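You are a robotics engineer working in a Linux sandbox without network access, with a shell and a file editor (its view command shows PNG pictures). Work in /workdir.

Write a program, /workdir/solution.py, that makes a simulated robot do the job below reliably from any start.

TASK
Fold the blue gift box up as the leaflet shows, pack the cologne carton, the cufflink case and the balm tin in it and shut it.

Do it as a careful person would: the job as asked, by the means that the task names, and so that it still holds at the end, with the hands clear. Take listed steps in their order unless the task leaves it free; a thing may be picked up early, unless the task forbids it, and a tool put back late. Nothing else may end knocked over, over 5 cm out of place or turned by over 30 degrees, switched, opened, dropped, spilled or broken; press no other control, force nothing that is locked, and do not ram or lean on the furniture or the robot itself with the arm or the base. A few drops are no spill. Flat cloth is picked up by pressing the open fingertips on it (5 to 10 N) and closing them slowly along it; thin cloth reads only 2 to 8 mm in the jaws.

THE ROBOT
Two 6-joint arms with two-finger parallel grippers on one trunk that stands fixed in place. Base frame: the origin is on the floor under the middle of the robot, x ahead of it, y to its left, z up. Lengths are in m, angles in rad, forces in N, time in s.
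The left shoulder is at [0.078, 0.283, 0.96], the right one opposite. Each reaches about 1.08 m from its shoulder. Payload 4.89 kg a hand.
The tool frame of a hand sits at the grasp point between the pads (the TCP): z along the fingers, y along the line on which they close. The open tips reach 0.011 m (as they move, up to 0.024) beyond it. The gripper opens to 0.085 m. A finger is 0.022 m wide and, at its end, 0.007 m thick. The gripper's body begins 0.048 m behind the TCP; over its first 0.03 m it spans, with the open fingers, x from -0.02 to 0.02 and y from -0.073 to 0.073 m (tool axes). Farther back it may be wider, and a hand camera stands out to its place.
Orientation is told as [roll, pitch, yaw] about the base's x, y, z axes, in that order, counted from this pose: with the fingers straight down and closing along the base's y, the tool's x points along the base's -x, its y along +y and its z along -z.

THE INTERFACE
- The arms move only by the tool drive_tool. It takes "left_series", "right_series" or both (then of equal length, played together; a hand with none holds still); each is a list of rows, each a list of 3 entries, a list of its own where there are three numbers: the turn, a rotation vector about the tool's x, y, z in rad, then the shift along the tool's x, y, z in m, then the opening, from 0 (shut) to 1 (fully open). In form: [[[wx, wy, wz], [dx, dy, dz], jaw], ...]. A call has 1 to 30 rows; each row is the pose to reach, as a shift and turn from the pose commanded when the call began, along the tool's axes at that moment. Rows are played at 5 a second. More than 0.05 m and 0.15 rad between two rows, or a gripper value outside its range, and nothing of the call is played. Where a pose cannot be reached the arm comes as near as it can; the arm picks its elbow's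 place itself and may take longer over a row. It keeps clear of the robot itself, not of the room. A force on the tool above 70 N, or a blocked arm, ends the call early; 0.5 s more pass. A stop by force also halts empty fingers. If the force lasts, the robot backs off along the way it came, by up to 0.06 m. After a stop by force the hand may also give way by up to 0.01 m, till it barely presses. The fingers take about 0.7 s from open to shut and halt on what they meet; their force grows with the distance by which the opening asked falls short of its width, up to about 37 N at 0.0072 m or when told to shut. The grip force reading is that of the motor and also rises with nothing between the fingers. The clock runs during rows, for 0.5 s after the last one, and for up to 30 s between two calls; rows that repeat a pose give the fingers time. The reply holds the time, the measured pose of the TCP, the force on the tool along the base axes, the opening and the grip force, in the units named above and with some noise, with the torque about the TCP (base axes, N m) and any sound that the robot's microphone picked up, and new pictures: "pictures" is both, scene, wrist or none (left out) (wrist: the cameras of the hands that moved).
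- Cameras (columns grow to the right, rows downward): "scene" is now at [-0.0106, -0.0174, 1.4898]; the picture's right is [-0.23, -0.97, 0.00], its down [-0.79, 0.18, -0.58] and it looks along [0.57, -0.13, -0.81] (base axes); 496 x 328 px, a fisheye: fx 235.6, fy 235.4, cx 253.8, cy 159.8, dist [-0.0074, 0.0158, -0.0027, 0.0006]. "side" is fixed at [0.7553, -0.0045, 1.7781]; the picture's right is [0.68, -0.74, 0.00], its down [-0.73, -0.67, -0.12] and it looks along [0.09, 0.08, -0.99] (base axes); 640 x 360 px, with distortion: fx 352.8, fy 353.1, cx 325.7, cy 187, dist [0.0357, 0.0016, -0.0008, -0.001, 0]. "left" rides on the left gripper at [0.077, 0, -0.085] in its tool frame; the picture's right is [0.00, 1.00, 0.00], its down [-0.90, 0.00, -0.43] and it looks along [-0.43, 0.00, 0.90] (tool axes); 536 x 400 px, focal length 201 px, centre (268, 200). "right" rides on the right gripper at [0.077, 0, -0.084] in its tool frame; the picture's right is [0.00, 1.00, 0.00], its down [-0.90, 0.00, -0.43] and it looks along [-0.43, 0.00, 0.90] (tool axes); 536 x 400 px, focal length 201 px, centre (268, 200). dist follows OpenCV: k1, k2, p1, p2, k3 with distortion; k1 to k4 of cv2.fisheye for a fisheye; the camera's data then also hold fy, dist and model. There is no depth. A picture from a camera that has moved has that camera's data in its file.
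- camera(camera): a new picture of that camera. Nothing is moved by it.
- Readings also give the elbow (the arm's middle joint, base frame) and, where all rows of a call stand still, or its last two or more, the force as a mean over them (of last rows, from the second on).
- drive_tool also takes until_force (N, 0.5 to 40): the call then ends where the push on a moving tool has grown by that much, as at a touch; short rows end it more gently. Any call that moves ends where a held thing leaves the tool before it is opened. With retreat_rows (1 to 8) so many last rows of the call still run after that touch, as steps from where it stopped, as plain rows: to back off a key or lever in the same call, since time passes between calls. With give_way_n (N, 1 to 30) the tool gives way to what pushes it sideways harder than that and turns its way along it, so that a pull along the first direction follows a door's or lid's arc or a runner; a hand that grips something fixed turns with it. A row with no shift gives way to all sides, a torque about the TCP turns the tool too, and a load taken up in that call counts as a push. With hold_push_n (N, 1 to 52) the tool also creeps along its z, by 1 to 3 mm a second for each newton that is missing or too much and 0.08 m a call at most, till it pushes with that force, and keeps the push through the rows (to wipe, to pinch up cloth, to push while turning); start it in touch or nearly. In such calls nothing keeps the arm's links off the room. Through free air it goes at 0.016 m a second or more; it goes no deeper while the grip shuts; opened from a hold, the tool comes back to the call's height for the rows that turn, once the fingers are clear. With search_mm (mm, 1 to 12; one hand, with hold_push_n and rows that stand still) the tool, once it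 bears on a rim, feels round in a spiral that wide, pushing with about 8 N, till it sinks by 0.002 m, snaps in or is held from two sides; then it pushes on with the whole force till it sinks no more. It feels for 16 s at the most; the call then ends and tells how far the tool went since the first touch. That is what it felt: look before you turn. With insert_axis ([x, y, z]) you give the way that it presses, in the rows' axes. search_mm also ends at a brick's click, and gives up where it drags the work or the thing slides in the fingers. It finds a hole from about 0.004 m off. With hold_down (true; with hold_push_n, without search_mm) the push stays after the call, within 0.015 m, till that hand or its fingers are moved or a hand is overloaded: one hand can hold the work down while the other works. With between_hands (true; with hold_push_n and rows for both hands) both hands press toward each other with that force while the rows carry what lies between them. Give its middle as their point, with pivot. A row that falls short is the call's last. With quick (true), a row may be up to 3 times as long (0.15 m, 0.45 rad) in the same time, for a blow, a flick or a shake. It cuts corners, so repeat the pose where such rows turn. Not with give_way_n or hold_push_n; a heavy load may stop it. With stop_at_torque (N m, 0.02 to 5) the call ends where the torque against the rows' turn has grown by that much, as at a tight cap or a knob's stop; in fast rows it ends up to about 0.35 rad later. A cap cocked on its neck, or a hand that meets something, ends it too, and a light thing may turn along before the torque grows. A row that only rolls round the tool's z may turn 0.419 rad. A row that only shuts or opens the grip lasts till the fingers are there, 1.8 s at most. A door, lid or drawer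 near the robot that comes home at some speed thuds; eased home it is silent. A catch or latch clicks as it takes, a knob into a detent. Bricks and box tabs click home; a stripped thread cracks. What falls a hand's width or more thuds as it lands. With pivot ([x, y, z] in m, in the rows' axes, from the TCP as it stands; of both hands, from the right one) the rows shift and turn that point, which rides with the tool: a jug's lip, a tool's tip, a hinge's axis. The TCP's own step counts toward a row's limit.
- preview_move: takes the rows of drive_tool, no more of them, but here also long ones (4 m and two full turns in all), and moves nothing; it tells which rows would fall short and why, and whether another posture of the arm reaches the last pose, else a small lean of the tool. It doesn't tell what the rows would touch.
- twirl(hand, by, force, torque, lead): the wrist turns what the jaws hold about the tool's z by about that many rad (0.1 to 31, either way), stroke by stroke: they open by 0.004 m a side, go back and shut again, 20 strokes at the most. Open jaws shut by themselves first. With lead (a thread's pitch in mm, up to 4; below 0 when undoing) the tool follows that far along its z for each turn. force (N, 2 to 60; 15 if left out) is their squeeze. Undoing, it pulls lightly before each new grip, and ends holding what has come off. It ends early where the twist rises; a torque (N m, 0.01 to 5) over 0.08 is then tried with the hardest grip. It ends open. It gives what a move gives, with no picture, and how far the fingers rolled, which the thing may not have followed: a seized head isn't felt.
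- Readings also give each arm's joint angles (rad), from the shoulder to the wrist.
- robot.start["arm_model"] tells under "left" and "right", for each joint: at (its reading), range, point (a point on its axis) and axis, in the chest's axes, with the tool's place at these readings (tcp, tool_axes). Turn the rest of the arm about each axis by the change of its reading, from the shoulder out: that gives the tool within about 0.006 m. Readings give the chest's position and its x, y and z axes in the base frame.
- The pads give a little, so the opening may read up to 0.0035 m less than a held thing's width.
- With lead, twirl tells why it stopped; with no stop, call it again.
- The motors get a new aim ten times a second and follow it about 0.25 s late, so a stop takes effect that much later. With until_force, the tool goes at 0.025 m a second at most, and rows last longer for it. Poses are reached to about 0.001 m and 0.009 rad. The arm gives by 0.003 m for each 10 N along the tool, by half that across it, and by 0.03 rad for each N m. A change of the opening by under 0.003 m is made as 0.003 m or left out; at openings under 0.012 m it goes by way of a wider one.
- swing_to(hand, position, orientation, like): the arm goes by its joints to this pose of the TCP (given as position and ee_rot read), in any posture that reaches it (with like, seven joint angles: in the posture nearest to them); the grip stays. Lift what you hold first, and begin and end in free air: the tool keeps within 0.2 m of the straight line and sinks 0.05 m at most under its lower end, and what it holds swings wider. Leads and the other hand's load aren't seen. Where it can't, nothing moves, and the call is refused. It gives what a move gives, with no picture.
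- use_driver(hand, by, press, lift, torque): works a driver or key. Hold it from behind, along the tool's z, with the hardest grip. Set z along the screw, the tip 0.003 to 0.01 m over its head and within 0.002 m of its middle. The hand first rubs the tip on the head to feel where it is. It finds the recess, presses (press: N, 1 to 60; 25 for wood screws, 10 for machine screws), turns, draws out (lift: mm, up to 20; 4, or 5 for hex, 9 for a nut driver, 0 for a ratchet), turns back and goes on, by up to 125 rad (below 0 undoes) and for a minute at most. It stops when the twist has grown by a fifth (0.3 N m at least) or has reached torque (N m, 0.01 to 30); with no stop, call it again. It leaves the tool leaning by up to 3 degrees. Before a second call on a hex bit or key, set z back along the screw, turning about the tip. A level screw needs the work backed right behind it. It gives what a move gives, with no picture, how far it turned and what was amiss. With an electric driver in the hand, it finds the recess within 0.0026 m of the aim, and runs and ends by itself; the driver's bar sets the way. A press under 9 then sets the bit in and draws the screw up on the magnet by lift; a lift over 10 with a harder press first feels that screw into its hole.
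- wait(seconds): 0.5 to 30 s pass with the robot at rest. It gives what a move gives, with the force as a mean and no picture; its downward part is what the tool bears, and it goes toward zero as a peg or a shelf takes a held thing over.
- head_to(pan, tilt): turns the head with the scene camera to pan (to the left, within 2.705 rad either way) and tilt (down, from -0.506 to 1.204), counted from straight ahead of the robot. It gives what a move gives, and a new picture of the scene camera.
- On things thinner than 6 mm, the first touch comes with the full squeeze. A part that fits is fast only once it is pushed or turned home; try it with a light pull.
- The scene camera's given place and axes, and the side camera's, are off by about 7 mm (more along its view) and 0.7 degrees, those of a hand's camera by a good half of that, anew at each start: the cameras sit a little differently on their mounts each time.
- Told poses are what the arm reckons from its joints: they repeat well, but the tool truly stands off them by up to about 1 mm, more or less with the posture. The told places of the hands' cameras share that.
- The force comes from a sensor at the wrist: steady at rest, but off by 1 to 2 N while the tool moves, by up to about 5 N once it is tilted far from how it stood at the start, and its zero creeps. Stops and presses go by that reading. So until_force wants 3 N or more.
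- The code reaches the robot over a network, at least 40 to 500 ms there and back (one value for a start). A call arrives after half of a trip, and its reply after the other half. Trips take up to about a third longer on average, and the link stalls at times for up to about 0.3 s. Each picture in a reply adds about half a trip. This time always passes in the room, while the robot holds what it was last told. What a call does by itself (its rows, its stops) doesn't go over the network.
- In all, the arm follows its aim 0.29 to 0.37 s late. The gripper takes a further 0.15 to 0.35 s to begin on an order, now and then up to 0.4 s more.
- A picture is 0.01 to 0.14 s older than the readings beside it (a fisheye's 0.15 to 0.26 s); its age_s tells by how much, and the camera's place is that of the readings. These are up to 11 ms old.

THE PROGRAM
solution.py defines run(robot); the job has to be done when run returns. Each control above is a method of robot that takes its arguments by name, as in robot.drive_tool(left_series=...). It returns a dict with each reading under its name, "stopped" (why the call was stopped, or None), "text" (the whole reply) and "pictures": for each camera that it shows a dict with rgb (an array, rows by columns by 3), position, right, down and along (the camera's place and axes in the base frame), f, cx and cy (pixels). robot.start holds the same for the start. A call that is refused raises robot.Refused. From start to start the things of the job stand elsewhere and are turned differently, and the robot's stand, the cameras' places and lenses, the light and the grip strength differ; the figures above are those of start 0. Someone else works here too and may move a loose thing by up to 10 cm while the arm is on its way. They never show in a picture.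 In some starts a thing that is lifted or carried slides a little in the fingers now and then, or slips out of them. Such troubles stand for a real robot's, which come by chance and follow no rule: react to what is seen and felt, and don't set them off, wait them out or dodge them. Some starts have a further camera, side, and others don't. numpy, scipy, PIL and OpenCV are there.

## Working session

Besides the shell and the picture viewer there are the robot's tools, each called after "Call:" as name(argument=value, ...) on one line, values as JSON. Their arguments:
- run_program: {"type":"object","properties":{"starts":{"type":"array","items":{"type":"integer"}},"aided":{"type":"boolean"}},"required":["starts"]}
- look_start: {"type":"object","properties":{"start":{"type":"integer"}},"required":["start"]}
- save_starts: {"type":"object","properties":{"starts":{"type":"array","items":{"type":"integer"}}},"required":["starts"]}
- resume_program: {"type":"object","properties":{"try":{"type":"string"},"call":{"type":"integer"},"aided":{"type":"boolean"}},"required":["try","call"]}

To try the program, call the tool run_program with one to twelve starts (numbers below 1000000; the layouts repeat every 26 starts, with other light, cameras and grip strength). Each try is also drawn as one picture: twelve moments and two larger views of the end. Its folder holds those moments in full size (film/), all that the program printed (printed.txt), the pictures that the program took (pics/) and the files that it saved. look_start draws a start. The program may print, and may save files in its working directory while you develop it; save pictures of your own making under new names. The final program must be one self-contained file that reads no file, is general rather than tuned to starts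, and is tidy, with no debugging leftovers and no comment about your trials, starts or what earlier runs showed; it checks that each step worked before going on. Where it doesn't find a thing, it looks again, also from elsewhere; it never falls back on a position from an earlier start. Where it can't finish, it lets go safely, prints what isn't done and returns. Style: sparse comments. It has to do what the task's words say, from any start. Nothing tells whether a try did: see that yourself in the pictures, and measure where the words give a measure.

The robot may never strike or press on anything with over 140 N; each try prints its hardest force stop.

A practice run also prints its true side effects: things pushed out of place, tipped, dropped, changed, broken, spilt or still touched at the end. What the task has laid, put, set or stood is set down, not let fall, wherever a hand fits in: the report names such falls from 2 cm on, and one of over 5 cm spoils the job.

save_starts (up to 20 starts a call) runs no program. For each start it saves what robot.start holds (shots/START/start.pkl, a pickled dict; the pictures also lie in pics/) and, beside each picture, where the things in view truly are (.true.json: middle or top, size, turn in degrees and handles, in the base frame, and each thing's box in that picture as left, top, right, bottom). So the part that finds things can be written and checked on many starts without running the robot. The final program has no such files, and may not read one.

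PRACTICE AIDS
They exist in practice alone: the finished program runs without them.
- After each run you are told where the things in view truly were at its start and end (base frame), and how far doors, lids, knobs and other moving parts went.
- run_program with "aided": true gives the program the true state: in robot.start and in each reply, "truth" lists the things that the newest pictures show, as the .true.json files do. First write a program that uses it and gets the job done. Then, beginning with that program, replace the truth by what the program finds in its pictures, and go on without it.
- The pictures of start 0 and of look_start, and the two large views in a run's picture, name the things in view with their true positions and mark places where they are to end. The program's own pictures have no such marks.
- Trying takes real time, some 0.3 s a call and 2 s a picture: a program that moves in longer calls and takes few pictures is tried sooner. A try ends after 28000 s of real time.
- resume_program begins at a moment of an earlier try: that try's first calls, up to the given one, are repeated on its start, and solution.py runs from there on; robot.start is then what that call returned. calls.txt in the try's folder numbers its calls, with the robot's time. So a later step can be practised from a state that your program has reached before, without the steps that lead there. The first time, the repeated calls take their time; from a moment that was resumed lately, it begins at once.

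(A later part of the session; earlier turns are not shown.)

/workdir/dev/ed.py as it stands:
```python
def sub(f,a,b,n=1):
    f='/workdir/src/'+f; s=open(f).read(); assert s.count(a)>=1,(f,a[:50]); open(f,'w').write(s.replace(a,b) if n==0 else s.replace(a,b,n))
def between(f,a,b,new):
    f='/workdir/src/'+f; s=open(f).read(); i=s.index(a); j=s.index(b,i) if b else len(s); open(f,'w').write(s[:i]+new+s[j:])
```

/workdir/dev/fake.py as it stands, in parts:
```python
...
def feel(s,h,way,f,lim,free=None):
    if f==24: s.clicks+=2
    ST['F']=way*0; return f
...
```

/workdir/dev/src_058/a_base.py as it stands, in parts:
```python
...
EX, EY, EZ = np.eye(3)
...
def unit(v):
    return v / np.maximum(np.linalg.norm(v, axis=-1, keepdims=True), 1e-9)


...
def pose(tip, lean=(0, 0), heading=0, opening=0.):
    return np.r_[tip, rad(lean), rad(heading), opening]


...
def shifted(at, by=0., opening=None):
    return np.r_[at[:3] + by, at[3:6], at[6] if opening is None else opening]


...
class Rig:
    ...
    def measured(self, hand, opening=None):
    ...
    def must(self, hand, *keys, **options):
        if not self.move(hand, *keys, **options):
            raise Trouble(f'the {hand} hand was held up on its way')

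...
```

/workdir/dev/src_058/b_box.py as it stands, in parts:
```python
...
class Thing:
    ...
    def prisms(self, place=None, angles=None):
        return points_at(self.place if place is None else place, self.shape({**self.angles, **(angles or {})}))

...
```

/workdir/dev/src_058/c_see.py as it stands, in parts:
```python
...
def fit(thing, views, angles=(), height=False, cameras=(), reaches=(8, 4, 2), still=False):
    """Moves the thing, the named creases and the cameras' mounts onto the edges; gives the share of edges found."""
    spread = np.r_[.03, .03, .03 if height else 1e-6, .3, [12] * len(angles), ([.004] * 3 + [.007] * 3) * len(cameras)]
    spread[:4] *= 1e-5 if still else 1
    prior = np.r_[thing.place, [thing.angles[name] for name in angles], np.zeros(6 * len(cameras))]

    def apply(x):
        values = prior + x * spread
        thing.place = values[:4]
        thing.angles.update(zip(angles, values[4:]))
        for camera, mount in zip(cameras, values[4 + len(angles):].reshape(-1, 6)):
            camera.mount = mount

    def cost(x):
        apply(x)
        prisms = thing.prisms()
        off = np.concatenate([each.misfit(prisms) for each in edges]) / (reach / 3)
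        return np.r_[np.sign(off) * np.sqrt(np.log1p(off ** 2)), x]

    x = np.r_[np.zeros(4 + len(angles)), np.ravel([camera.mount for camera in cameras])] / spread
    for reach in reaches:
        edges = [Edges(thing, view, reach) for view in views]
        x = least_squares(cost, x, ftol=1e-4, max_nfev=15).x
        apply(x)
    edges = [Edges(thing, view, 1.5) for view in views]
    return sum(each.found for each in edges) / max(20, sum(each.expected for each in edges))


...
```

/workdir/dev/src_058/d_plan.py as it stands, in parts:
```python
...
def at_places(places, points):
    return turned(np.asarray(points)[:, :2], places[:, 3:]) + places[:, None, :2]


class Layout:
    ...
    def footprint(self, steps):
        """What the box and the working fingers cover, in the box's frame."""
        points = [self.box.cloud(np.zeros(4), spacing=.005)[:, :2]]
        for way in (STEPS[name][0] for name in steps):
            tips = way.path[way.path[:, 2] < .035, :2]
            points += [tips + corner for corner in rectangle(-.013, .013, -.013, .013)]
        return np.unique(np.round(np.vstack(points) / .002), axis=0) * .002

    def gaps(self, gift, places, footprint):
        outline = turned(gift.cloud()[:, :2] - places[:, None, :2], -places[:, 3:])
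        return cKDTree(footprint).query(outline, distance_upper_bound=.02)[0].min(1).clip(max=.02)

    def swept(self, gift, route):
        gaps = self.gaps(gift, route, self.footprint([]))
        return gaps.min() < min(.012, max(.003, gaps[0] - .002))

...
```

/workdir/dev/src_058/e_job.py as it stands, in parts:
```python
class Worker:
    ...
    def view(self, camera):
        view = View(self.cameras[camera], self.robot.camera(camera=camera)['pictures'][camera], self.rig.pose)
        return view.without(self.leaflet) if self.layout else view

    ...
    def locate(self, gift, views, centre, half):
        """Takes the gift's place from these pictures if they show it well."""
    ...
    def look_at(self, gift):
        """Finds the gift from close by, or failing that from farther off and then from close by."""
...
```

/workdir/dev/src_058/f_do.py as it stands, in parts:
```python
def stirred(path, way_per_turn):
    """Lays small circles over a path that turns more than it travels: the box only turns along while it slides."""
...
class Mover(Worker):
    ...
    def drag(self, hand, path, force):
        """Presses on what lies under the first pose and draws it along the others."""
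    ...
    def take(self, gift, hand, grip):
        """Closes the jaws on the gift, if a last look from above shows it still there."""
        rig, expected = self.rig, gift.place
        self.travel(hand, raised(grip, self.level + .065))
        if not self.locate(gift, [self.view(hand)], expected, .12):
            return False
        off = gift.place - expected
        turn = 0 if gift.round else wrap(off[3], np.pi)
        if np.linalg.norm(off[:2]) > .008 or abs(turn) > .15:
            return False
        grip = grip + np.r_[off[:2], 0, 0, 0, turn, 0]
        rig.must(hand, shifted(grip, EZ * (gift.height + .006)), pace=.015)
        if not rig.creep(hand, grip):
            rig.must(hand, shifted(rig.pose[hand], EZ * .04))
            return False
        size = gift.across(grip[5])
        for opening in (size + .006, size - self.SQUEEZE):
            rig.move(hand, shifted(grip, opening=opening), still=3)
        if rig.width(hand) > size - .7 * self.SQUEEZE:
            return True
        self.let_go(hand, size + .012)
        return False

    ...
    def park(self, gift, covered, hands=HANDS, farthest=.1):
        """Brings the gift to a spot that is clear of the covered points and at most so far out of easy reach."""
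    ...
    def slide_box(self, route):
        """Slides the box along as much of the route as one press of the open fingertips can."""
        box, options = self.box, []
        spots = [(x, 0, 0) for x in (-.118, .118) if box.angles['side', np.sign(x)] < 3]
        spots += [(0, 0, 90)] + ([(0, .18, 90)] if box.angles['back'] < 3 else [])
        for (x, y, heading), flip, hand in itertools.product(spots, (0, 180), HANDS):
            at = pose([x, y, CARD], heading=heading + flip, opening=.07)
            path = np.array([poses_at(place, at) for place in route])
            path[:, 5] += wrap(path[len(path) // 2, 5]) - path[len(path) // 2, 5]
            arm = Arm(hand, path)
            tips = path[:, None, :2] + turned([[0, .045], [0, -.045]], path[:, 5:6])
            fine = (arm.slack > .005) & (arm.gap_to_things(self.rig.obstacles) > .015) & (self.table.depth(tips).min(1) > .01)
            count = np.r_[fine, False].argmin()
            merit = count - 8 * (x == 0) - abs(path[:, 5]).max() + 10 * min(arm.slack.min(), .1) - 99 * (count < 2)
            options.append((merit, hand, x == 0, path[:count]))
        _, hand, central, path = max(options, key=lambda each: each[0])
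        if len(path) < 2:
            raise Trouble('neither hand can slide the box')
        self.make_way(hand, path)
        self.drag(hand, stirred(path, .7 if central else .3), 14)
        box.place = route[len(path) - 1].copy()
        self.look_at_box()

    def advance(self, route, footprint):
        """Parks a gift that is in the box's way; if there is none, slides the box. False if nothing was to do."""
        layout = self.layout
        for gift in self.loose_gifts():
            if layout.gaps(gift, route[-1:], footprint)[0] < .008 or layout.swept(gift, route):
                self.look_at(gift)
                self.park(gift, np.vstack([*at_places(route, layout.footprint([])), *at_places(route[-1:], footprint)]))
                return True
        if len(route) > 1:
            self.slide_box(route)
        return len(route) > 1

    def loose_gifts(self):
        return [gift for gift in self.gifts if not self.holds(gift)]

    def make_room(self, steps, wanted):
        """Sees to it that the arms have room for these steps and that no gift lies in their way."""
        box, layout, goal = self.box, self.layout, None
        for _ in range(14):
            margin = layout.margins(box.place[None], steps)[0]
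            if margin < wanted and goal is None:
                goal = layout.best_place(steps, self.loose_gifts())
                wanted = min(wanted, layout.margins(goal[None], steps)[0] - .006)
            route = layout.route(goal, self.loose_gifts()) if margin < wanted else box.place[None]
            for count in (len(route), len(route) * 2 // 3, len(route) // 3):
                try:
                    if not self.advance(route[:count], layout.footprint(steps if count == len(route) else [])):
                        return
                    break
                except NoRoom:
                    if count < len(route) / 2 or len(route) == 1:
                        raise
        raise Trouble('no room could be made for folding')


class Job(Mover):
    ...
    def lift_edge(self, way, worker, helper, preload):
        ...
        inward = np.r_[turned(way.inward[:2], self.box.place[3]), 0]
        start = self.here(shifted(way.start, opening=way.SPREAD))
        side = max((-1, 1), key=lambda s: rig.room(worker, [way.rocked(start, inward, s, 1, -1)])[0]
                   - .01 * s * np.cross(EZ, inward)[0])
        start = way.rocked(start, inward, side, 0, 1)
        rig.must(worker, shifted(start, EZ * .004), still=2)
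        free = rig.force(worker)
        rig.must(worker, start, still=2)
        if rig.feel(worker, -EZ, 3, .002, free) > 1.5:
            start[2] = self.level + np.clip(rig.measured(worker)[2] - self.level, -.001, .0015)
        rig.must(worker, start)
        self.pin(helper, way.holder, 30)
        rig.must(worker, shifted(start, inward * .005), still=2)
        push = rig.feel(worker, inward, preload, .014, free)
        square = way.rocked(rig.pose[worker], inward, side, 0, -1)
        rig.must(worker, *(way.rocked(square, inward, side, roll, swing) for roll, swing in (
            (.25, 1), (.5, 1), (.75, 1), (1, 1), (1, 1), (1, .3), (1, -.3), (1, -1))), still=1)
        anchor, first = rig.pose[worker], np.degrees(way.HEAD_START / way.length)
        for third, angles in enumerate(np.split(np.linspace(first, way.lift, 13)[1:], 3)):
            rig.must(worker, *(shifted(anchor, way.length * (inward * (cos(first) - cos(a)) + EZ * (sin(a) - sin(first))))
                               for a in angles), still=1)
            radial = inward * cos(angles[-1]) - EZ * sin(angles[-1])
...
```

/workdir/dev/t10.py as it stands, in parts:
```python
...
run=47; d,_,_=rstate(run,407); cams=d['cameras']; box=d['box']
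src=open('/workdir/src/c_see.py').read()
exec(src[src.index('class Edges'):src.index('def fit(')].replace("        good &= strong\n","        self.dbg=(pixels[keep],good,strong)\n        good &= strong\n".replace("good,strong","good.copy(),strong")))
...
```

View /workdir/v/a.png

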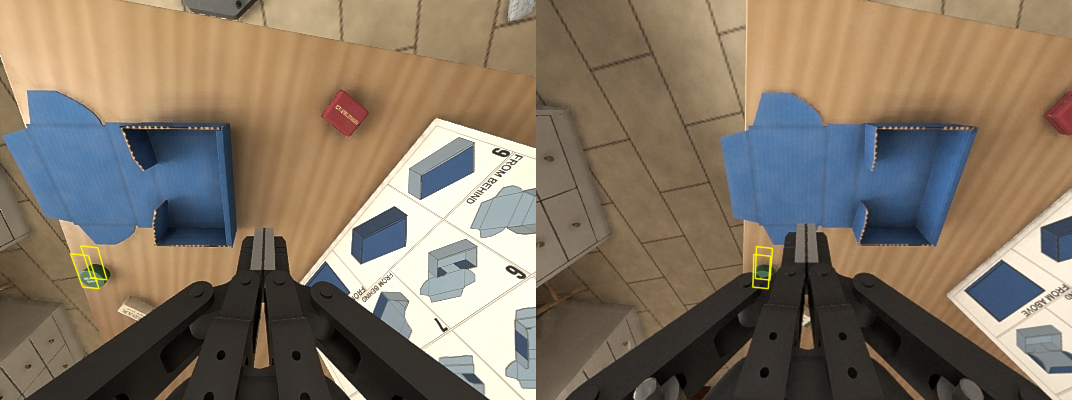

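```bash
cd /workdir; cat > /tmp/e4.py <<'EOF'
exec(open('/workdir/dev/ed.py').read())
sub('c_see.py','/ max(20, sum(each.expected','/ max(30, sum(each.expected')
sub('f_do.py','''        if rig.feel(worker, -EZ, 3, .002, free) > 1.5:
            start[2] = self.level + np.clip(rig.measured(worker)[2] - self.level, -.001, .0015)
        rig.must(worker, start)
''','''        on_table = rig.feel(worker, -EZ, 3, .0025, free)
        start = shifted(rig.pose[worker], EZ * .0003 * max(0, on_table - 3))
        rig.must(worker, start)
''')
sub('f_do.py','push = rig.feel(worker, inward, preload, .014, free)','rig.feel(worker, inward, preload + 1, .014, free)')
sub('f_do.py','''        if not self.locate(gift, [self.view(hand)], expected, .12):
            return False
''','''        views = [self.view(hand)]
        if fit(gift, views, reaches=(5, 3, 2)) < .7:
            gift.place = expected
            if not self.locate(gift, views, expected, .12):
                return False
''')
between('f_do.py','        layout = self.layout\n        for gift in self.loose_gifts():','        if len(route) > 1:','''        layout = self.layout

        def blocks(gift):
            return layout.gaps(gift, route[-1:], footprint)[0] < .008 or layout.swept(gift, route)

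        for gift in filter(blocks, self.loose_gifts()):
            self.look_at(gift)
            if blocks(gift):
                self.park(gift, np.vstack([*at_places(route, layout.footprint([])), *at_places(route[-1:], footprint)]))
                return True
''')
sub('f_do.py','''            route = layout.route(goal, self.loose_gifts()) if''','''            if goal is not None and abs(box.prisms(goal) - box.prisms()).max() < .015:
                wanted = min(wanted, max(margin, .005))
            route = layout.route(goal, self.loose_gifts()) if''')
sub('f_do.py','''        self.drag(hand, stirred(path, .7 if central else .3), 14)
''','''        beyond = shifted(path[-1], .005 * unit(path[-1, :3] - path[0, :3]))
        self.drag(hand, np.vstack([stirred(path, .7 if central else .3), beyond]), 14)
''')
EOF
python3 /tmp/e4.py; src/mk; python3 dev/gt.py 051 049 2>&1 | tail -8; python3 dev/fake.py 19 22 | cut -c1-200
```

```text
051_start12 32 col True [ 4.2 -0.5] -0 (0.088, 0.032, 0.023) 0 0.22
051_start12 49 col True [ 3.6 -0.2] -0 (0.088, 0.032, 0.023) 0 0.27
051_start19 49 cuf True [0.5 1. ] 5 (0.05, 0.04, 0.022) 0 0.20
051_start19 219 cuf True [-0.5  1.1] 5 (0.05, 0.04, 0.022) 0 0.20
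049_start4 77 cuf True [-0.2  1.8] -4 (0.05, 0.04, 0.022) 0 0.17
cologne carton 51 51 [1.  2.6 4.2 0.5 1.2 2.8 0.3 0.7 1.2]
balm tin 46 46 [1.3 2.4 3.1 1.2 2.7 3.3 0.  0.  0. ]
cufflink case 41 41 [0.6 1.4 2.3 1.2 2.3 2.8 0.7 1.8 4.7]
19 ok drag-u carry-ul drag-u slide carry-ul slide carry-ar35 drag-o drag-o LOCK TRAY carry-or35 carry-or carry-al carry-ul SHUT | 1164s 350c 65p leaf42 arm2 sl7 cpu26
22 ok carry-ur19 slide LOCK TRAY carry-or carry-ar carry-ur SHUT | 1043s 305c 50p leaf40 arm1 sl18 cpu17
```

Call:
run_program(starts=[29,31,32,34,35,36,37,39], aided=true)

```text
start 29: the program ran to its end; ended at 1111 s after 445 calls; force stops 0; side effects: none; picture: runs/059_start29/film.png
truly, at the start (base frame, m): blue gift box middle [0.581, 0.059, 0.741], turned -16.0 degrees; cologne carton middle [0.805, -0.049, 0.751], turned 16.0 degrees; blue gift box inside top [0.581, 0.061, 0.743], turned -16.0 degrees; cufflink case middle [0.358, 0.043, 0.751], turned 29.0 degrees; balm tin middle [0.7, -0.177, 0.75], turned -55.0 degrees; blue gift box lid middle [0.63, 0.229, 0.741], turned to -0.0 degrees (shut 90.0, open 0.0); blue gift box left lid wing middle [0.528, 0.261, 0.741], turned to 0.0 degrees (shut 90.0, open 0.0); blue gift box back wall middle [0.606, 0.147, 0.741], turned to -0.0 degrees (shut 90.0, open 0.0); blue gift box lid flap middle [0.652, 0.306, 0.741], turned to -0.0 degrees (shut 90.0, open 0.0); blue gift box inner wall middle [0.539, -0.085, 0.741], turned to -0.0 degrees (shut 90.0, open 0.0); blue gift box left back ear middle [0.492, 0.179, 0.741], turned to 0.0 degrees (shut 90.0, open 0.0); blue gift box wall top middle [0.547, -0.056, 0.741], turned to -0.0 degrees (shut 90.0, open 0.0); blue gift box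 right lid wing middle [0.733, 0.202, 0.741], turned to 0.0 degrees (shut 90.0, open 0.0); blue gift box front wall middle [0.555, -0.028, 0.741], turned to -0.0 degrees (shut 90.0, open 0.0); blue gift box right back ear middle [0.719, 0.113, 0.741], turned to 0.0 degrees (shut 90.0, open 0.0); blue gift box left side middle [0.467, 0.092, 0.741], turned to -0.0 degrees (shut 90.0, open 0.0)
truly, at the end (base frame, m): blue gift box middle [0.583, 0.018, 0.741], turned -8.0 degrees; cologne carton middle [0.583, 0.021, 0.754], turned 83.0 degrees; blue gift box inside top [0.584, 0.02, 0.743], turned -8.0 degrees; cufflink case middle [0.633, 0.015, 0.754], turned -7.0 degrees; balm tin middle [0.536, 0.028, 0.753], turned -59.0 degrees; blue gift box wall top middle [0.575, -0.042, 0.795], turned to 85.9 degrees (shut 90.0, open 0.0); blue gift box right front ear middle [0.637, -0.05, 0.768], turned to 89.6 degrees (shut 90.0, open 0.0); blue gift box front wall middle [0.575, -0.046, 0.768], turned to 89.5 degrees (shut 90.0, open 0.0); blue gift box inner wall middle [0.576, -0.038, 0.769], turned to 93.3 degrees (shut 90.0, open 0.0); blue gift box lid flap middle [0.576, -0.034, 0.767], turned to 85.1 degrees (shut 90.0, open 0.0); blue gift box lid middle [0.584, 0.025, 0.792], turned to 94.7 degrees (shut 90.0, open 0.0); blue gift box back wall middle [0.592, 0.083, 0.768], turned to 87.9 degrees (shut 90.0, open 0.0); blue gift box right back ear middle [0.653, 0.07, 0.768], turned to 90.9 degrees (shut 90.0, open 0.0); blue gift box left front ear middle [0.514, -0.034, 0.767], turned to 89.6 degrees (shut 90.0, open 0.0); blue gift box right lid wing middle [0.668, 0.012, 0.772], turned to 97.8 degrees (shut 90.0, open 0.0); blue gift box right side middle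 [0.674, 0.006, 0.768], turned to 90.8 degrees (shut 90.0, open 0.0)
truly, parts that move: blue gift box lid turns from 90 (shut) to 0 (open) degrees: -0 at the start, -0 to 94.7 on the way, 94.7 at the end; blue gift box left lid wing turns from 90 (shut) to 0 (open) degrees: 0 at the start, 0 to 158.9 on the way, 95.2 at the end; blue gift box back wall turns from 90 (shut) to 0 (open) degrees: -0 at the start, -0.5 to 90.7 on the way, 87.9 at the end; blue gift box lid flap turns from 90 (shut) to 0 (open) degrees: -0 at the start, -0 to 110.3 on the way, 85.1 at the end; blue gift box inner wall turns from 90 (shut) to 0 (open) degrees: -0 at the start, -0.1 to 109.1 on the way, 93.3 at the end; blue gift box left back ear turns from 90 (shut) to 0 (open) degrees: 0 at the start, -45.2 to 164.4 on the way, 91.4 at the end; blue gift box wall top turns from 90 (shut) to 0 (open) degrees: -0 at the start, -0.4 to 98.3 on the way, 85.9 at the end; blue gift box right lid wing turns from 90 (shut) to 0 (open) degrees: 0 at the start, 0 to 163.1 on the way, 97.8 at the end

start 31: the program ran to its end; ended at 1197 s after 449 calls; force stops 0; side effects: none; picture: runs/059_start31/film.png
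truly, at the start (base frame, m): blue gift box middle [0.58, 0.067, 0.741], turned -6.0 degrees; cologne carton middle [0.882, 0.109, 0.751], turned 85.0 degrees; blue gift box inside top [0.58, 0.068, 0.743], turned -6.0 degrees; cufflink case middle [0.39, 0.048, 0.751], turned -173.0 degrees; balm tin middle [0.824, -0.122, 0.75], turned 165.0 degrees; blue gift box lid middle [0.599, 0.242, 0.741], turned to -0.0 degrees (shut 90.0, open 0.0); blue gift box left lid wing middle [0.493, 0.256, 0.741], turned to 0.0 degrees (shut 90.0, open 0.0); blue gift box lid flap middle [0.607, 0.322, 0.741], turned to -0.0 degrees (shut 90.0, open 0.0); blue gift box back wall middle [0.59, 0.157, 0.741], turned to -0.0 degrees (shut 90.0, open 0.0); blue gift box left back ear middle [0.472, 0.169, 0.741], turned to 0.0 degrees (shut 90.0, open 0.0); blue gift box right lid wing middle [0.705, 0.233, 0.741], turned to 0.0 degrees (shut 90.0, open 0.0); blue gift box inner wall middle [0.564, -0.083, 0.741], turned to -0.0 degrees (shut 90.0, open 0.0); gift box leaflet middle [0.497, 0.549, 0.873], turned -1.0 degrees; blue gift box right back ear middle [0.707, 0.143, 0.741], turned to 0.0 degrees (shut 90.0, open 0.0); blue gift box left side middle [0.462, 0.079, 0.741], turned to -0.0 degrees (shut 90.0, open 0.0); blue gift box wall top middle [0.567, -0.053, 0.741], turned to -0.0 degrees (shut 90.0, open 0.0)
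truly, at the end (base frame, m): blue gift box middle [0.59, 0.073, 0.741], turned -6.0 degrees; cologne carton middle [0.591, 0.077, 0.754], turned 84.0 degrees; blue gift box inside top [0.59, 0.074, 0.743], turned -6.0 degrees; cufflink case middle [0.639, 0.072, 0.754], turned 174.0 degrees; balm tin middle [0.542, 0.084, 0.753], turned 157.0 degrees; blue gift box wall top middle [0.584, 0.012, 0.794], turned to 91.6 degrees (shut 90.0, open 0.0); blue gift box right front ear middle [0.646, 0.006, 0.768], turned to 89.6 degrees (shut 90.0, open 0.0); blue gift box front wall middle [0.584, 0.009, 0.768], turned to 89.5 degrees (shut 90.0, open 0.0); blue gift box inner wall middle [0.584, 0.016, 0.768], turned to 87.7 degrees (shut 90.0, open 0.0); blue gift box lid flap middle [0.585, 0.02, 0.767], turned to 85.3 degrees (shut 90.0, open 0.0); blue gift box lid middle [0.591, 0.08, 0.792], turned to 94.5 degrees (shut 90.0, open 0.0); blue gift box back wall middle [0.597, 0.137, 0.768], turned to 88.0 degrees (shut 90.0, open 0.0); blue gift box right back ear middle [0.658, 0.126, 0.768], turned to 92.0 degrees (shut 90.0, open 0.0); blue gift box left front ear middle [0.523, 0.019, 0.767], turned to 89.6 degrees (shut 90.0, open 0.0); blue gift box right lid wing middle [0.675, 0.069, 0.773], turned to 98.0 degrees (shut 90.0, open 0.0); blue gift box right side middle [0.681, 0.063, 0.768], turned to 90.5 degrees (shut 90.0, open 0.0)
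truly, parts that move: blue gift box lid turns from 90 (shut) to 0 (open) degrees: -0 at the start, -0 to 94.5 on the way, 94.5 at the end; blue gift box left lid wing turns from 90 (shut) to 0 (open) degrees: 0 at the start, 0 to 158 on the way, 94.7 at the end; blue gift box lid flap turns from 90 (shut) to 0 (open) degrees: -0 at the start, -0 to 110.1 on the way, 85.3 at the end; blue gift box back wall turns from 90 (shut) to 0 (open) degrees: -0 at the start, -0.6 to 90.6 on the way, 88 at the end; blue gift box left back ear turns from 90 (shut) to 0 (open) degrees: 0 at the start, -38.4 to 164.2 on the way, 92.4 at the end; blue gift box right lid wing turns from 90 (shut) to 0 (open) degrees: 0 at the start, 0 to 163.4 on the way, 98 at the end; blue gift box inner wall turns from 90 (shut) to 0 (open) degrees: -0 at the start, -0.1 to 109.3 on the way, 87.7 at the end; blue gift box right back ear turns from 90 (shut) to 0 (open) degrees: 0 at the start, -46.8 to 161.1 on the way, 92 at the end

start 32: the program ran to its end; ended at 1280 s after 520 calls; force stops 0; side effects: none; picture: runs/059_start32/film.png
truly, at the start (base frame, m): blue gift box middle [0.788, 0.021, 0.741], turned 30.0 degrees; cologne carton middle [1.011, -0.073, 0.751], turned 142.0 degrees; blue gift box inside top [0.787, 0.022, 0.743], turned 30.0 degrees; cufflink case middle [0.59, -0.119, 0.751], turned -69.0 degrees; balm tin middle [1.043, 0.104, 0.75], turned -18.0 degrees; blue gift box left lid wing middle [0.606, 0.123, 0.741], turned to 0.0 degrees (shut 90.0, open 0.0); blue gift box left side middle [0.686, -0.038, 0.741], turned to -0.0 degrees (shut 90.0, open 0.0); blue gift box left front ear middle [0.731, -0.116, 0.741], turned to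 -0.0 degrees (shut 90.0, open 0.0); blue gift box lid flap middle [0.66, 0.243, 0.741], turned to -0.0 degrees (shut 90.0, open 0.0); blue gift box lid middle [0.7, 0.173, 0.741], turned to -0.0 degrees (shut 90.0, open 0.0); blue gift box left back ear middle [0.641, 0.04, 0.741], turned to 0.0 degrees (shut 90.0, open 0.0); blue gift box back wall middle [0.743, 0.099, 0.741], turned to -0.0 degrees (shut 90.0, open 0.0); blue gift box right lid wing middle [0.791, 0.229, 0.741], turned to 0.0 degrees (shut 90.0, open 0.0); blue gift box front wall middle [0.833, -0.058, 0.741], turned to -0.0 degrees (shut 90.0, open 0.0); blue gift box wall top middle [0.848, -0.084, 0.741], turned to -0.0 degrees (shut 90.0, open 0.0); blue gift box inner wall middle [0.863, -0.109, 0.741], turned to -0.0 degrees (shut 90.0, open 0.0)
truly, at the end (base frame, m): blue gift box middle [0.691, -0.051, 0.741], turned 26.0 degrees; cologne carton middle [0.691, -0.049, 0.754], turned 116.0 degrees; blue gift box inside top [0.691, -0.05, 0.743], turned 26.0 degrees; cufflink case middle [0.733, -0.028, 0.754], turned -64.0 degrees; balm tin middle [0.645, -0.068, 0.753], turned 8.0 degrees; blue gift box wall top middle [0.718, -0.106, 0.795], turned to 88.9 degrees (shut 90.0, open 0.0); blue gift box right front ear middle [0.774, -0.079, 0.768], turned to 89.6 degrees (shut 90.0, open 0.0); blue gift box front wall middle [0.719, -0.109, 0.768], turned to 89.5 degrees (shut 90.0, open 0.0); blue gift box inner wall middle [0.716, -0.103, 0.769], turned to 90.3 degrees (shut 90.0, open 0.0); blue gift box lid flap middle [0.714, -0.099, 0.767], turned to 84.9 degrees (shut 90.0, open 0.0); blue gift box lid middle [0.688, -0.045, 0.792], turned to 94.8 degrees (shut 90.0, open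 0.0); blue gift box right back ear middle [0.721, 0.03, 0.768], turned to 89.9 degrees (shut 90.0, open 0.0); blue gift box back wall middle [0.663, 0.007, 0.768], turned to 87.8 degrees (shut 90.0, open 0.0); blue gift box left front ear middle [0.662, -0.133, 0.768], turned to 89.6 degrees (shut 90.0, open 0.0); blue gift box right lid wing middle [0.766, -0.01, 0.772], turned to 96.4 degrees (shut 90.0, open 0.0); blue gift box right side middle [0.774, -0.012, 0.768], turned to 90.4 degrees (shut 90.0, open 0.0)
truly, parts that move: blue gift box left lid wing turns from 90 (shut) to 0 (open) degrees: 0 at the start, 0 to 158.6 on the way, 95 at the end; blue gift box left side turns from 90 (shut) to 0 (open) degrees: -0 at the start, -0 to 151.2 on the way, 90.8 at the end; blue gift box left front ear turns from 90 (shut) to 0 (open) degrees: -0 at the start, -46.3 to 159.6 on the way, 89.6 at the end; blue gift box lid flap turns from 90 (shut) to 0 (open) degrees: -0 at the start, -0 to 110.9 on the way, 84.9 at the end; blue gift box lid turns from 90 (shut) to 0 (open) degrees: -0 at the start, -0 to 94.8 on the way, 94.8 at the end; blue gift box left back ear turns from 90 (shut) to 0 (open) degrees: 0 at the start, -46.2 to 161.6 on the way, 90.2 at the end; blue gift box back wall turns from 90 (shut) to 0 (open) degrees: -0 at the start, -0.7 to 90.6 on the way, 87.8 at the end; blue gift box right lid wing turns from 90 (shut) to 0 (open) degrees: 0 at the start, 0 to 160.9 on the way, 96.4 at the end

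start 34: the program ran to its end; ended at 1255 s after 497 calls; force stops 0; side effects: none; picture: runs/059_start34/film.png
truly, at the start (base frame, m): blue gift box middle [0.66, 0.174, 0.741], turned 30.0 degrees; cologne carton middle [0.937, 0.145, 0.751], turned 8.0 degrees; blue gift box inside top [0.659, 0.176, 0.743], turned 30.0 degrees; cufflink case middle [0.441, 0.189, 0.751], turned -159.0 degrees; balm tin middle [0.895, 0.227, 0.75], turned 34.0 degrees; blue gift box lid flap middle [0.532, 0.397, 0.741], turned to -0.0 degrees (shut 90.0, open 0.0); blue gift box lid middle [0.572, 0.327, 0.741], turned to -0.0 degrees (shut 90.0, open 0.0); blue gift box right lid wing middle [0.663, 0.383, 0.741], turned to 0.0 degrees (shut 90.0, open 0.0); gift box leaflet middle [0.762, 0.576, 0.873], turned -4.0 degrees; blue gift box left lid wing middle [0.478, 0.277, 0.741], turned to 0.0 degrees (shut 90.0, open 0.0); blue gift box left front ear middle [0.602, 0.037, 0.741], turned to -0.0 degrees (shut 90.0, open 0.0); blue gift box back wall middle [0.615, 0.253, 0.741], turned to -0.0 degrees (shut 90.0, open 0.0); blue gift box left side middle [0.557, 0.116, 0.741], turned to -0.0 degrees (shut 90.0, open 0.0); blue gift box right back ear middle [0.717, 0.311, 0.741], turned to 0.0 degrees (shut 90.0, open 0.0); blue gift box inner wall middle [0.734, 0.044, 0.741], turned to -0.0 degrees (shut 90.0, open 0.0); blue gift box left back ear middle [0.512, 0.194, 0.741], turned to 0.0 degrees (shut 90.0, open 0.0)
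truly, at the end (base frame, m): blue gift box middle [0.638, 0.08, 0.741], turned -1.0 degrees; cologne carton middle [0.638, 0.083, 0.754], turned 89.0 degrees; blue gift box inside top [0.638, 0.082, 0.743], turned -1.0 degrees; cufflink case middle [0.686, 0.083, 0.754], turned 179.0 degrees; balm tin middle [0.59, 0.085, 0.753], turned 31.0 degrees; blue gift box wall top middle [0.637, 0.019, 0.794], turned to 90.9 degrees (shut 90.0, open 0.0); blue gift box right front ear middle [0.699, 0.018, 0.768], turned to 89.6 degrees (shut 90.0, open 0.0); blue gift box front wall middle [0.637, 0.016, 0.768], turned to 89.5 degrees (shut 90.0, open 0.0); blue gift box inner wall middle [0.637, 0.023, 0.768], turned to 88.3 degrees (shut 90.0, open 0.0); blue gift box lid flap middle [0.637, 0.028, 0.767], turned to 84.9 degrees (shut 90.0, open 0.0); blue gift box lid middle [0.638, 0.087, 0.792], turned to 94.8 degrees (shut 90.0, open 0.0); blue gift box back wall middle [0.64, 0.145, 0.768], turned to 87.8 degrees (shut 90.0, open 0.0); blue gift box right back ear middle [0.701, 0.14, 0.768], turned to 89.8 degrees (shut 90.0, open 0.0); blue gift box left front ear middle [0.575, 0.021, 0.767], turned to 89.6 degrees (shut 90.0, open 0.0); blue gift box right lid wing middle [0.723, 0.084, 0.772], turned to 96.9 degrees (shut 90.0, open 0.0); blue gift box right side middle [0.73, 0.078, 0.768], turned to 90.3 degrees (shut 90.0, open 0.0)
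truly, parts that move: blue gift box lid flap turns from 90 (shut) to 0 (open) degrees: -0 at the start, -0 to 110.7 on the way, 84.9 at the end; blue gift box lid turns from 90 (shut) to 0 (open) degrees: -0 at the start, -0 to 94.8 on the way, 94.8 at the end; blue gift box right lid wing turns from 90 (shut) to 0 (open) degrees: 0 at the start, 0 to 161.6 on the way, 96.9 at the end; blue gift box left lid wing turns from 90 (shut) to 0 (open) degrees: 0 at the start, 0 to 156.3 on the way, 93.6 at the end; blue gift box left front ear turns from 90 (shut) to 0 (open) degrees: -0 at the start, -43.9 to 160.9 on the way, 89.6 at the end; blue gift box back wall turns from 90 (shut) to 0 (open) degrees: -0 at the start, -0.2 to 90.6 on the way, 87.8 at the end; blue gift box left side turns from 90 (shut) to 0 (open) degrees: -0 at the start, -0 to 150.5 on the way, 91.4 at the end; blue gift box right back ear turns from 90 (shut) to 0 (open) degrees: 0 at the start, -42 to 160.5 on the way, 89.8 at the end

start 35: the program ran to its end; ended at 1318 s after 494 calls; force stops 0; side effects: none; picture: runs/059_start35/film.png
truly, at the start (base frame, m): blue gift box middle [0.684, 0.063, 0.741], turned -28.0 degrees; cologne carton middle [1.022, 0.028, 0.751], turned 103.0 degrees; blue gift box inside top [0.685, 0.064, 0.743], turned -28.0 degrees; cufflink case middle [0.475, -0.042, 0.751], turned 63.0 degrees; balm tin middle [0.917, 0.039, 0.75], turned -37.0 degrees; gift box leaflet middle [0.685, 0.521, 0.873], turned 9.0 degrees; blue gift box left lid wing middle [0.675, 0.271, 0.741], turned to 0.0 degrees (shut 90.0, open 0.0); blue gift box inner wall middle [0.613, -0.07, 0.741], turned to -0.0 degrees (shut 90.0, open 0.0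); blue gift box left back ear middle [0.623, 0.198, 0.741], turned to 0.0 degrees (shut 90.0, open 0.0); blue gift box lid flap middle [0.806, 0.289, 0.741], turned to -0.0 degrees (shut 90.0, open 0.0); blue gift box lid middle [0.768, 0.218, 0.741], turned to -0.0 degrees (shut 90.0, open 0.0); blue gift box wall top middle [0.627, -0.044, 0.741], turned to -0.0 degrees (shut 90.0, open 0.0); blue gift box right front ear middle [0.746, -0.073, 0.741], turned to -0.0 degrees (shut 90.0, open 0.0); blue gift box front wall middle [0.642, -0.017, 0.741], turned to -0.0 degrees (shut 90.0, open 0.0); blue gift box back wall middle [0.727, 0.143, 0.741], turned to -0.0 degrees (shut 90.0, open 0.0); blue gift box left side middle [0.58, 0.119, 0.741], turned to -0.0 degrees (shut 90.0, open 0.0)
truly, at the end (base frame, m): blue gift box middle [0.687, 0.047, 0.741], turned -25.0 degrees; cologne carton middle [0.69, 0.05, 0.754], turned 66.0 degrees; blue gift box inside top [0.688, 0.048, 0.743], turned -25.0 degrees; cufflink case middle [0.734, 0.03, 0.754], turned 66.0 degrees; balm tin middle [0.644, 0.071, 0.753], turned -65.0 degrees; blue gift box wall top middle [0.662, -0.009, 0.795], turned to 90.5 degrees (shut 90.0, open 0.0); blue gift box right front ear middle [0.718, -0.034, 0.768], turned to 89.6 degrees (shut 90.0, open 0.0); blue gift box front wall middle [0.661, -0.012, 0.768], turned to 89.5 degrees (shut 90.0, open 0.0); blue gift box inner wall middle [0.664, -0.005, 0.768], turned to 88.7 degrees (shut 90.0, open 0.0); blue gift box lid flap middle [0.665, -0.001, 0.768], turned to 85.3 degrees (shut 90.0, open 0.0); blue gift box lid middle [0.69, 0.053, 0.792], turned to 94.5 degrees (shut 90.0, open 0.0); blue gift box back wall middle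 [0.715, 0.106, 0.768], turned to 87.8 degrees (shut 90.0, open 0.0); blue gift box right back ear middle [0.769, 0.076, 0.768], turned to 89.9 degrees (shut 90.0, open 0.0); blue gift box left front ear middle [0.606, 0.017, 0.768], turned to 89.6 degrees (shut 90.0, open 0.0); blue gift box right lid wing middle [0.766, 0.016, 0.773], turned to 98.2 degrees (shut 90.0, open 0.0); blue gift box right side middle [0.77, 0.009, 0.768], turned to 90.6 degrees (shut 90.0, open 0.0)
truly, parts that move: blue gift box left lid wing turns from 90 (shut) to 0 (open) degrees: 0 at the start, 0 to 155.6 on the way, 93.2 at the end; blue gift box inner wall turns from 90 (shut) to 0 (open) degrees: -0 at the start, -0.1 to 109.5 on the way, 88.7 at the end; blue gift box left back ear turns from 90 (shut) to 0 (open) degrees: 0 at the start, -42.8 to 162.5 on the way, 90.4 at the end; blue gift box lid flap turns from 90 (shut) to 0 (open) degrees: -0 at the start, -0 to 112.6 on the way, 85.3 at the end; blue gift box lid turns from 90 (shut) to 0 (open) degrees: -0 at the start, -0 to 94.5 on the way, 94.5 at the end; blue gift box wall top turns from 90 (shut) to 0 (open) degrees: -0 at the start, -0.4 to 98.2 on the way, 90.5 at the end; blue gift box right front ear turns from 90 (shut) to 0 (open) degrees: -0 at the start, -45.6 to 158.2 on the way, 89.6 at the end; blue gift box front wall turns from 90 (shut) to 0 (open) degrees: -0 at the start, -0 to 90.6 on the way, 89.5 at the end

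start 36: the program ran to its end; ended at 853 s after 306 calls; force stops 0; side effects: gift box front is still touched; gift box inner is still touched; picture: runs/059_start36/film.png
truly, at the start (base frame, m): blue gift box middle [0.53, 0.086, 0.741], turned -109.0 degrees; cologne carton middle [0.93, -0.103, 0.751], turned -64.0 degrees; blue gift box inside top [0.532, 0.085, 0.743], turned -109.0 degrees; cufflink case middle [0.37, -0.108, 0.751], turned 114.0 degrees; balm tin middle [0.535, -0.125, 0.75], turned 84.0 degrees; blue gift box left side middle [0.569, 0.198, 0.741], turned to -0.0 degrees (shut 90.0, open 0.0); blue gift box left front ear middle [0.484, 0.227, 0.741], turned to -0.0 degrees (shut 90.0, open 0.0); blue gift box front wall middle [0.445, 0.116, 0.741], turned to -0.0 degrees (shut 90.0, open 0.0); blue gift box left back ear middle [0.654, 0.168, 0.741], turned to 0.0 degrees (shut 90.0, open 0.0); blue gift box wall top middle [0.416, 0.126, 0.741], turned to -0.0 degrees (shut 90.0, open 0.0); blue gift box inner wall middle [0.389, 0.135, 0.741], turned to -0.0 degrees (shut 90.0, open 0.0); blue gift box back wall middle [0.616, 0.056, 0.741], turned to -0.0 degrees (shut 90.0, open 0.0); blue gift box left lid wing middle [0.735, 0.128, 0.741], turned to 0.0 degrees (shut 90.0, open 0.0); blue gift box right side middle [0.491, -0.026, 0.741], turned to -0.0 degrees (shut 90.0, open 0.0); blue gift box right front ear middle [0.407, 0.004, 0.741], turned to -0.0 degrees (shut 90.0, open 0.0); blue gift box right lid wing middle [0.665, -0.074, 0.741], turned to 0.0 degrees (shut 90.0, open 0.0)
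truly, at the end (base frame, m): blue gift box middle [0.539, 0.044, 0.742], turned -63.0 degrees; cologne carton middle [0.899, -0.1, 0.751], turned -64.0 degrees; blue gift box inside top [0.54, 0.045, 0.743], turned -63.0 degrees; cufflink case middle [0.37, -0.108, 0.751], turned 114.0 degrees; balm tin middle [0.564, -0.154, 0.75], turned 84.0 degrees; blue gift box left front ear middle [0.456, 0.071, 0.768], turned to 89.6 degrees (shut 90.0, open 0.0); blue gift box inner wall middle [0.488, 0.018, 0.77], turned to 101.4 degrees (shut 90.0, open 0.0); blue gift box front wall middle [0.482, 0.015, 0.768], turned to 89.9 degrees (shut 90.0, open 0.0); blue gift box wall top middle [0.485, 0.016, 0.795], turned to 79.1 degrees (shut 90.0, open 0.0); blue gift box right front ear middle [0.513, -0.039, 0.768], turned to 89.6 degrees (shut 90.0, open 0.0); blue gift box left side middle [0.497, 0.125, 0.768], turned to 90.4 degrees (shut 90.0, open 0.0); blue gift box right side middle [0.581, -0.037, 0.768], turned to 90.5 degrees (shut 90.0, open 0.0); blue gift box right back ear middle [0.664, -0.009, 0.768], turned to -27.4 degrees (shut 90.0, open 0.0); blue gift box left back ear middle [0.57, 0.176, 0.768], turned to -22.6 degrees (shut 90.0, open 0.0); blue gift box back wall middle [0.619, 0.086, 0.742], turned to -0.0 degrees (shut 90.0, open 0.0); blue gift box lid middle [0.695, 0.126, 0.742], turned to 0.0 degrees (shut 90.0, open 0.0)
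truly, parts that move: blue gift box left side turns from 90 (shut) to 0 (open) degrees: -0 at the start, -0 to 150.7 on the way, 90.4 at the end; blue gift box left front ear turns from 90 (shut) to 0 (open) degrees: -0 at the start, -44.3 to 159.1 on the way, 89.6 at the end; blue gift box front wall turns from 90 (shut) to 0 (open) degrees: -0 at the start, -0 to 90.6 on the way, 89.9 at the end; blue gift box left back ear turns from 90 (shut) to 0 (open) degrees: 0 at the start, -44.3 to 0.3 on the way, -22.6 at the end; blue gift box wall top turns from 90 (shut) to 0 (open) degrees: -0 at the start, -0.4 to 98.2 on the way, 79.1 at the end; blue gift box inner wall turns from 90 (shut) to 0 (open) degrees: -0 at the start, -0.1 to 108.8 on the way, 101.4 at the end; blue gift box back wall turns from 90 (shut) to 0 (open) degrees: -0 at the start, -0.1 to -0 on the way, -0 at the end; blue gift box left lid wing turns from 90 (shut) to 0 (open) degrees: 0 at the start, 0 to 0 on the way, 0 at the end
FAILED Trouble('the left hand was held up on its way')

start 37: the program ran to its end; ended at 1340 s after 483 calls; force stops 0; side effects: none; picture: runs/059_start37/film.png
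truly, at the start (base frame, m): blue gift box middle [0.689, 0.101, 0.741], turned -66.0 degrees; cologne carton middle [0.847, -0.195, 0.751], turned 5.0 degrees; blue gift box inside top [0.691, 0.102, 0.743], turned -66.0 degrees; cufflink case middle [0.417, 0.145, 0.751], turned -143.0 degrees; balm tin middle [0.71, -0.156, 0.75], turned -131.0 degrees; blue gift box left side middle [0.642, 0.209, 0.741], turned to -0.0 degrees (shut 90.0, open 0.0); blue gift box left back ear middle [0.724, 0.246, 0.741], turned to 0.0 degrees (shut 90.0, open 0.0); blue gift box left front ear middle [0.559, 0.173, 0.741], turned to -0.0 degrees (shut 90.0, open 0.0); blue gift box left lid wing middle [0.81, 0.271, 0.741], turned to 0.0 degrees (shut 90.0, open 0.0); blue gift box back wall middle [0.772, 0.138, 0.741], turned to -0.0 degrees (shut 90.0, open 0.0); blue gift box right front ear middle [0.655, -0.043, 0.741], turned to -0.0 degrees (shut 90.0, open 0.0); blue gift box front wall middle [0.606, 0.065, 0.741], turned to -0.0 degrees (shut 90.0, open 0.0); blue gift box lid middle [0.851, 0.173, 0.741], turned to -0.0 degrees (shut 90.0, open 0.0); blue gift box wall top middle [0.579, 0.052, 0.741], turned to -0.0 degrees (shut 90.0, open 0.0); blue gift box inner wall middle [0.552, 0.04, 0.741], turned to -0.0 degrees (shut 90.0, open 0.0); gift box leaflet middle [0.932, 0.401, 0.873], turned -41.0 degrees
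truly, at the end (base frame, m): blue gift box middle [0.598, 0.052, 0.741], turned -65.0 degrees; cologne carton middle [0.599, 0.054, 0.754], turned 25.0 degrees; blue gift box inside top [0.6, 0.053, 0.743], turned -65.0 degrees; cufflink case middle [0.622, 0.01, 0.754], turned 115.0 degrees; balm tin middle [0.581, 0.099, 0.753], turned 165.0 degrees; blue gift box wall top middle [0.543, 0.027, 0.794], turned to 91.1 degrees (shut 90.0, open 0.0); blue gift box right front ear middle [0.568, -0.029, 0.767], turned to 89.6 degrees (shut 90.0, open 0.0); blue gift box front wall middle [0.539, 0.025, 0.768], turned to 89.5 degrees (shut 90.0, open 0.0); blue gift box inner wall middle [0.546, 0.028, 0.768], turned to 88.1 degrees (shut 90.0, open 0.0); blue gift box lid flap middle [0.55, 0.03, 0.766], turned to 84.9 degrees (shut 90.0, open 0.0); blue gift box lid middle [0.604, 0.055, 0.791], turned to 94.8 degrees (shut 90.0, open 0.0); blue gift box back wall middle [0.657, 0.079, 0.768], turned to 88.1 degrees (shut 90.0, open 0.0); blue gift box right back ear middle [0.677, 0.02, 0.767], turned to 94.1 degrees (shut 90.0, open 0.0); blue gift box left front ear middle [0.517, 0.083, 0.768], turned to 89.6 degrees (shut 90.0, open 0.0); blue gift box right lid wing middle [0.638, -0.023, 0.772], turned to 97.8 degrees (shut 90.0, open 0.0); blue gift box right side middle [0.636, -0.031, 0.768], turned to 91.3 degrees (shut 90.0, open 0.0)
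truly, parts that move: blue gift box left side turns from 90 (shut) to 0 (open) degrees: -0 at the start, -0 to 148.6 on the way, 90.2 at the end; blue gift box left back ear turns from 90 (shut) to 0 (open) degrees: 0 at the start, -35.7 to 162.8 on the way, 93.3 at the end; blue gift box left front ear turns from 90 (shut) to 0 (open) degrees: -0 at the start, -35.8 to 160.4 on the way, 89.6 at the end; blue gift box left lid wing turns from 90 (shut) to 0 (open) degrees: 0 at the start, 0 to 160 on the way, 95.9 at the end; blue gift box back wall turns from 90 (shut) to 0 (open) degrees: -0 at the start, -0.1 to 90.6 on the way, 88.1 at the end; blue gift box right front ear turns from 90 (shut) to 0 (open) degrees: -0 at the start, -55 to 158.4 on the way, 89.6 at the end; blue gift box front wall turns from 90 (shut) to 0 (open) degrees: -0 at the start, -0 to 90.6 on the way, 89.5 at the end; blue gift box lid turns from 90 (shut) to 0 (open) degrees: -0 at the start, -0 to 94.8 on the way, 94.8 at the end

start 39: the program ran to its end; ended at 1177 s after 464 calls; force stops 0; side effects: none; picture: runs/059_start39/film.png
truly, at the start (base frame, m): blue gift box middle [0.659, 0.121, 0.741], turned -56.0 degrees; cologne carton middle [0.749, -0.119, 0.751], turned 79.0 degrees; blue gift box inside top [0.661, 0.122, 0.743], turned -56.0 degrees; cufflink case middle [0.434, 0.107, 0.751], turned -1.0 degrees; balm tin middle [0.86, -0.074, 0.75], turned -38.0 degrees; blue gift box left back ear middle [0.667, 0.269, 0.741], turned to 0.0 degrees (shut 90.0, open 0.0); blue gift box left side middle [0.593, 0.218, 0.741], turned to -0.0 degrees (shut 90.0, open 0.0); blue gift box left lid wing middle [0.747, 0.31, 0.741], turned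 to 0.0 degrees (shut 90.0, open 0.0); blue gift box left front ear middle [0.518, 0.167, 0.741], turned to -0.0 degrees (shut 90.0, open 0.0); blue gift box back wall middle [0.734, 0.172, 0.741], turned to -0.0 degrees (shut 90.0, open 0.0); blue gift box lid middle [0.805, 0.22, 0.741], turned to -0.0 degrees (shut 90.0, open 0.0); blue gift box front wall middle [0.584, 0.069, 0.741], turned to -0.0 degrees (shut 90.0, open 0.0); blue gift box wall top middle [0.56, 0.053, 0.741], turned to -0.0 degrees (shut 90.0, open 0.0); blue gift box right front ear middle [0.651, -0.028, 0.741], turned to -0.0 degrees (shut 90.0, open 0.0); blue gift box inner wall middle [0.535, 0.036, 0.741], turned to -0.0 degrees (shut 90.0, open 0.0); blue gift box lid flap middle [0.872, 0.266, 0.741], turned to -0.0 degrees (shut 90.0, open 0.0)
truly, at the end (base frame, m): blue gift box middle [0.65, 0.059, 0.741], turned -33.0 degrees; cologne carton middle [0.651, 0.06, 0.754], turned 57.0 degrees; blue gift box inside top [0.651, 0.061, 0.743], turned -33.0 degrees; cufflink case middle [0.691, 0.038, 0.754], turned -33.0 degrees; balm tin middle [0.611, 0.089, 0.753], turned -43.0 degrees; blue gift box wall top middle [0.617, 0.008, 0.794], turned to 91.4 degrees (shut 90.0, open 0.0); blue gift box right front ear middle [0.669, -0.026, 0.768], turned to 89.6 degrees (shut 90.0, open 0.0); blue gift box front wall middle [0.615, 0.005, 0.768], turned to 89.5 degrees (shut 90.0, open 0.0); blue gift box inner wall middle [0.619, 0.011, 0.768], turned to 87.8 degrees (shut 90.0, open 0.0); blue gift box lid flap middle [0.621, 0.015, 0.768], turned to 85.3 degrees (shut 90.0, open 0.0); blue gift box lid middle [0.654, 0.065, 0.792], turned to 94.4 degrees (shut 90.0, open 0.0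); blue gift box back wall middle [0.686, 0.114, 0.768], turned to 87.9 degrees (shut 90.0, open 0.0); blue gift box right back ear middle [0.735, 0.076, 0.768], turned to 91.0 degrees (shut 90.0, open 0.0); blue gift box left front ear middle [0.565, 0.042, 0.768], turned to 89.6 degrees (shut 90.0, open 0.0); blue gift box right lid wing middle [0.724, 0.017, 0.773], turned to 96.7 degrees (shut 90.0, open 0.0); blue gift box right side middle [0.726, 0.009, 0.768], turned to 90.4 degrees (shut 90.0, open 0.0)
truly, parts that move: blue gift box left back ear turns from 90 (shut) to 0 (open) degrees: 0 at the start, -46.7 to 164.3 on the way, 91.3 at the end; blue gift box left side turns from 90 (shut) to 0 (open) degrees: -0 at the start, -0 to 151.3 on the way, 90.7 at the end; blue gift box left lid wing turns from 90 (shut) to 0 (open) degrees: 0 at the start, 0 to 159.6 on the way, 95.6 at the end; blue gift box left front ear turns from 90 (shut) to 0 (open) degrees: -0 at the start, -46.7 to 160.5 on the way, 89.6 at the end; blue gift box back wall turns from 90 (shut) to 0 (open) degrees: -0 at the start, -0.5 to 90.6 on the way, 87.9 at the end; blue gift box lid turns from 90 (shut) to 0 (open) degrees: -0 at the start, -0 to 94.4 on the way, 94.4 at the end; blue gift box front wall turns from 90 (shut) to 0 (open) degrees: -0 at the start, -0 to 90.6 on the way, 89.5 at the end; blue gift box wall top turns from 90 (shut) to 0 (open) degrees: -0 at the start, -0.4 to 98 on the way, 91.4 at the end
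```

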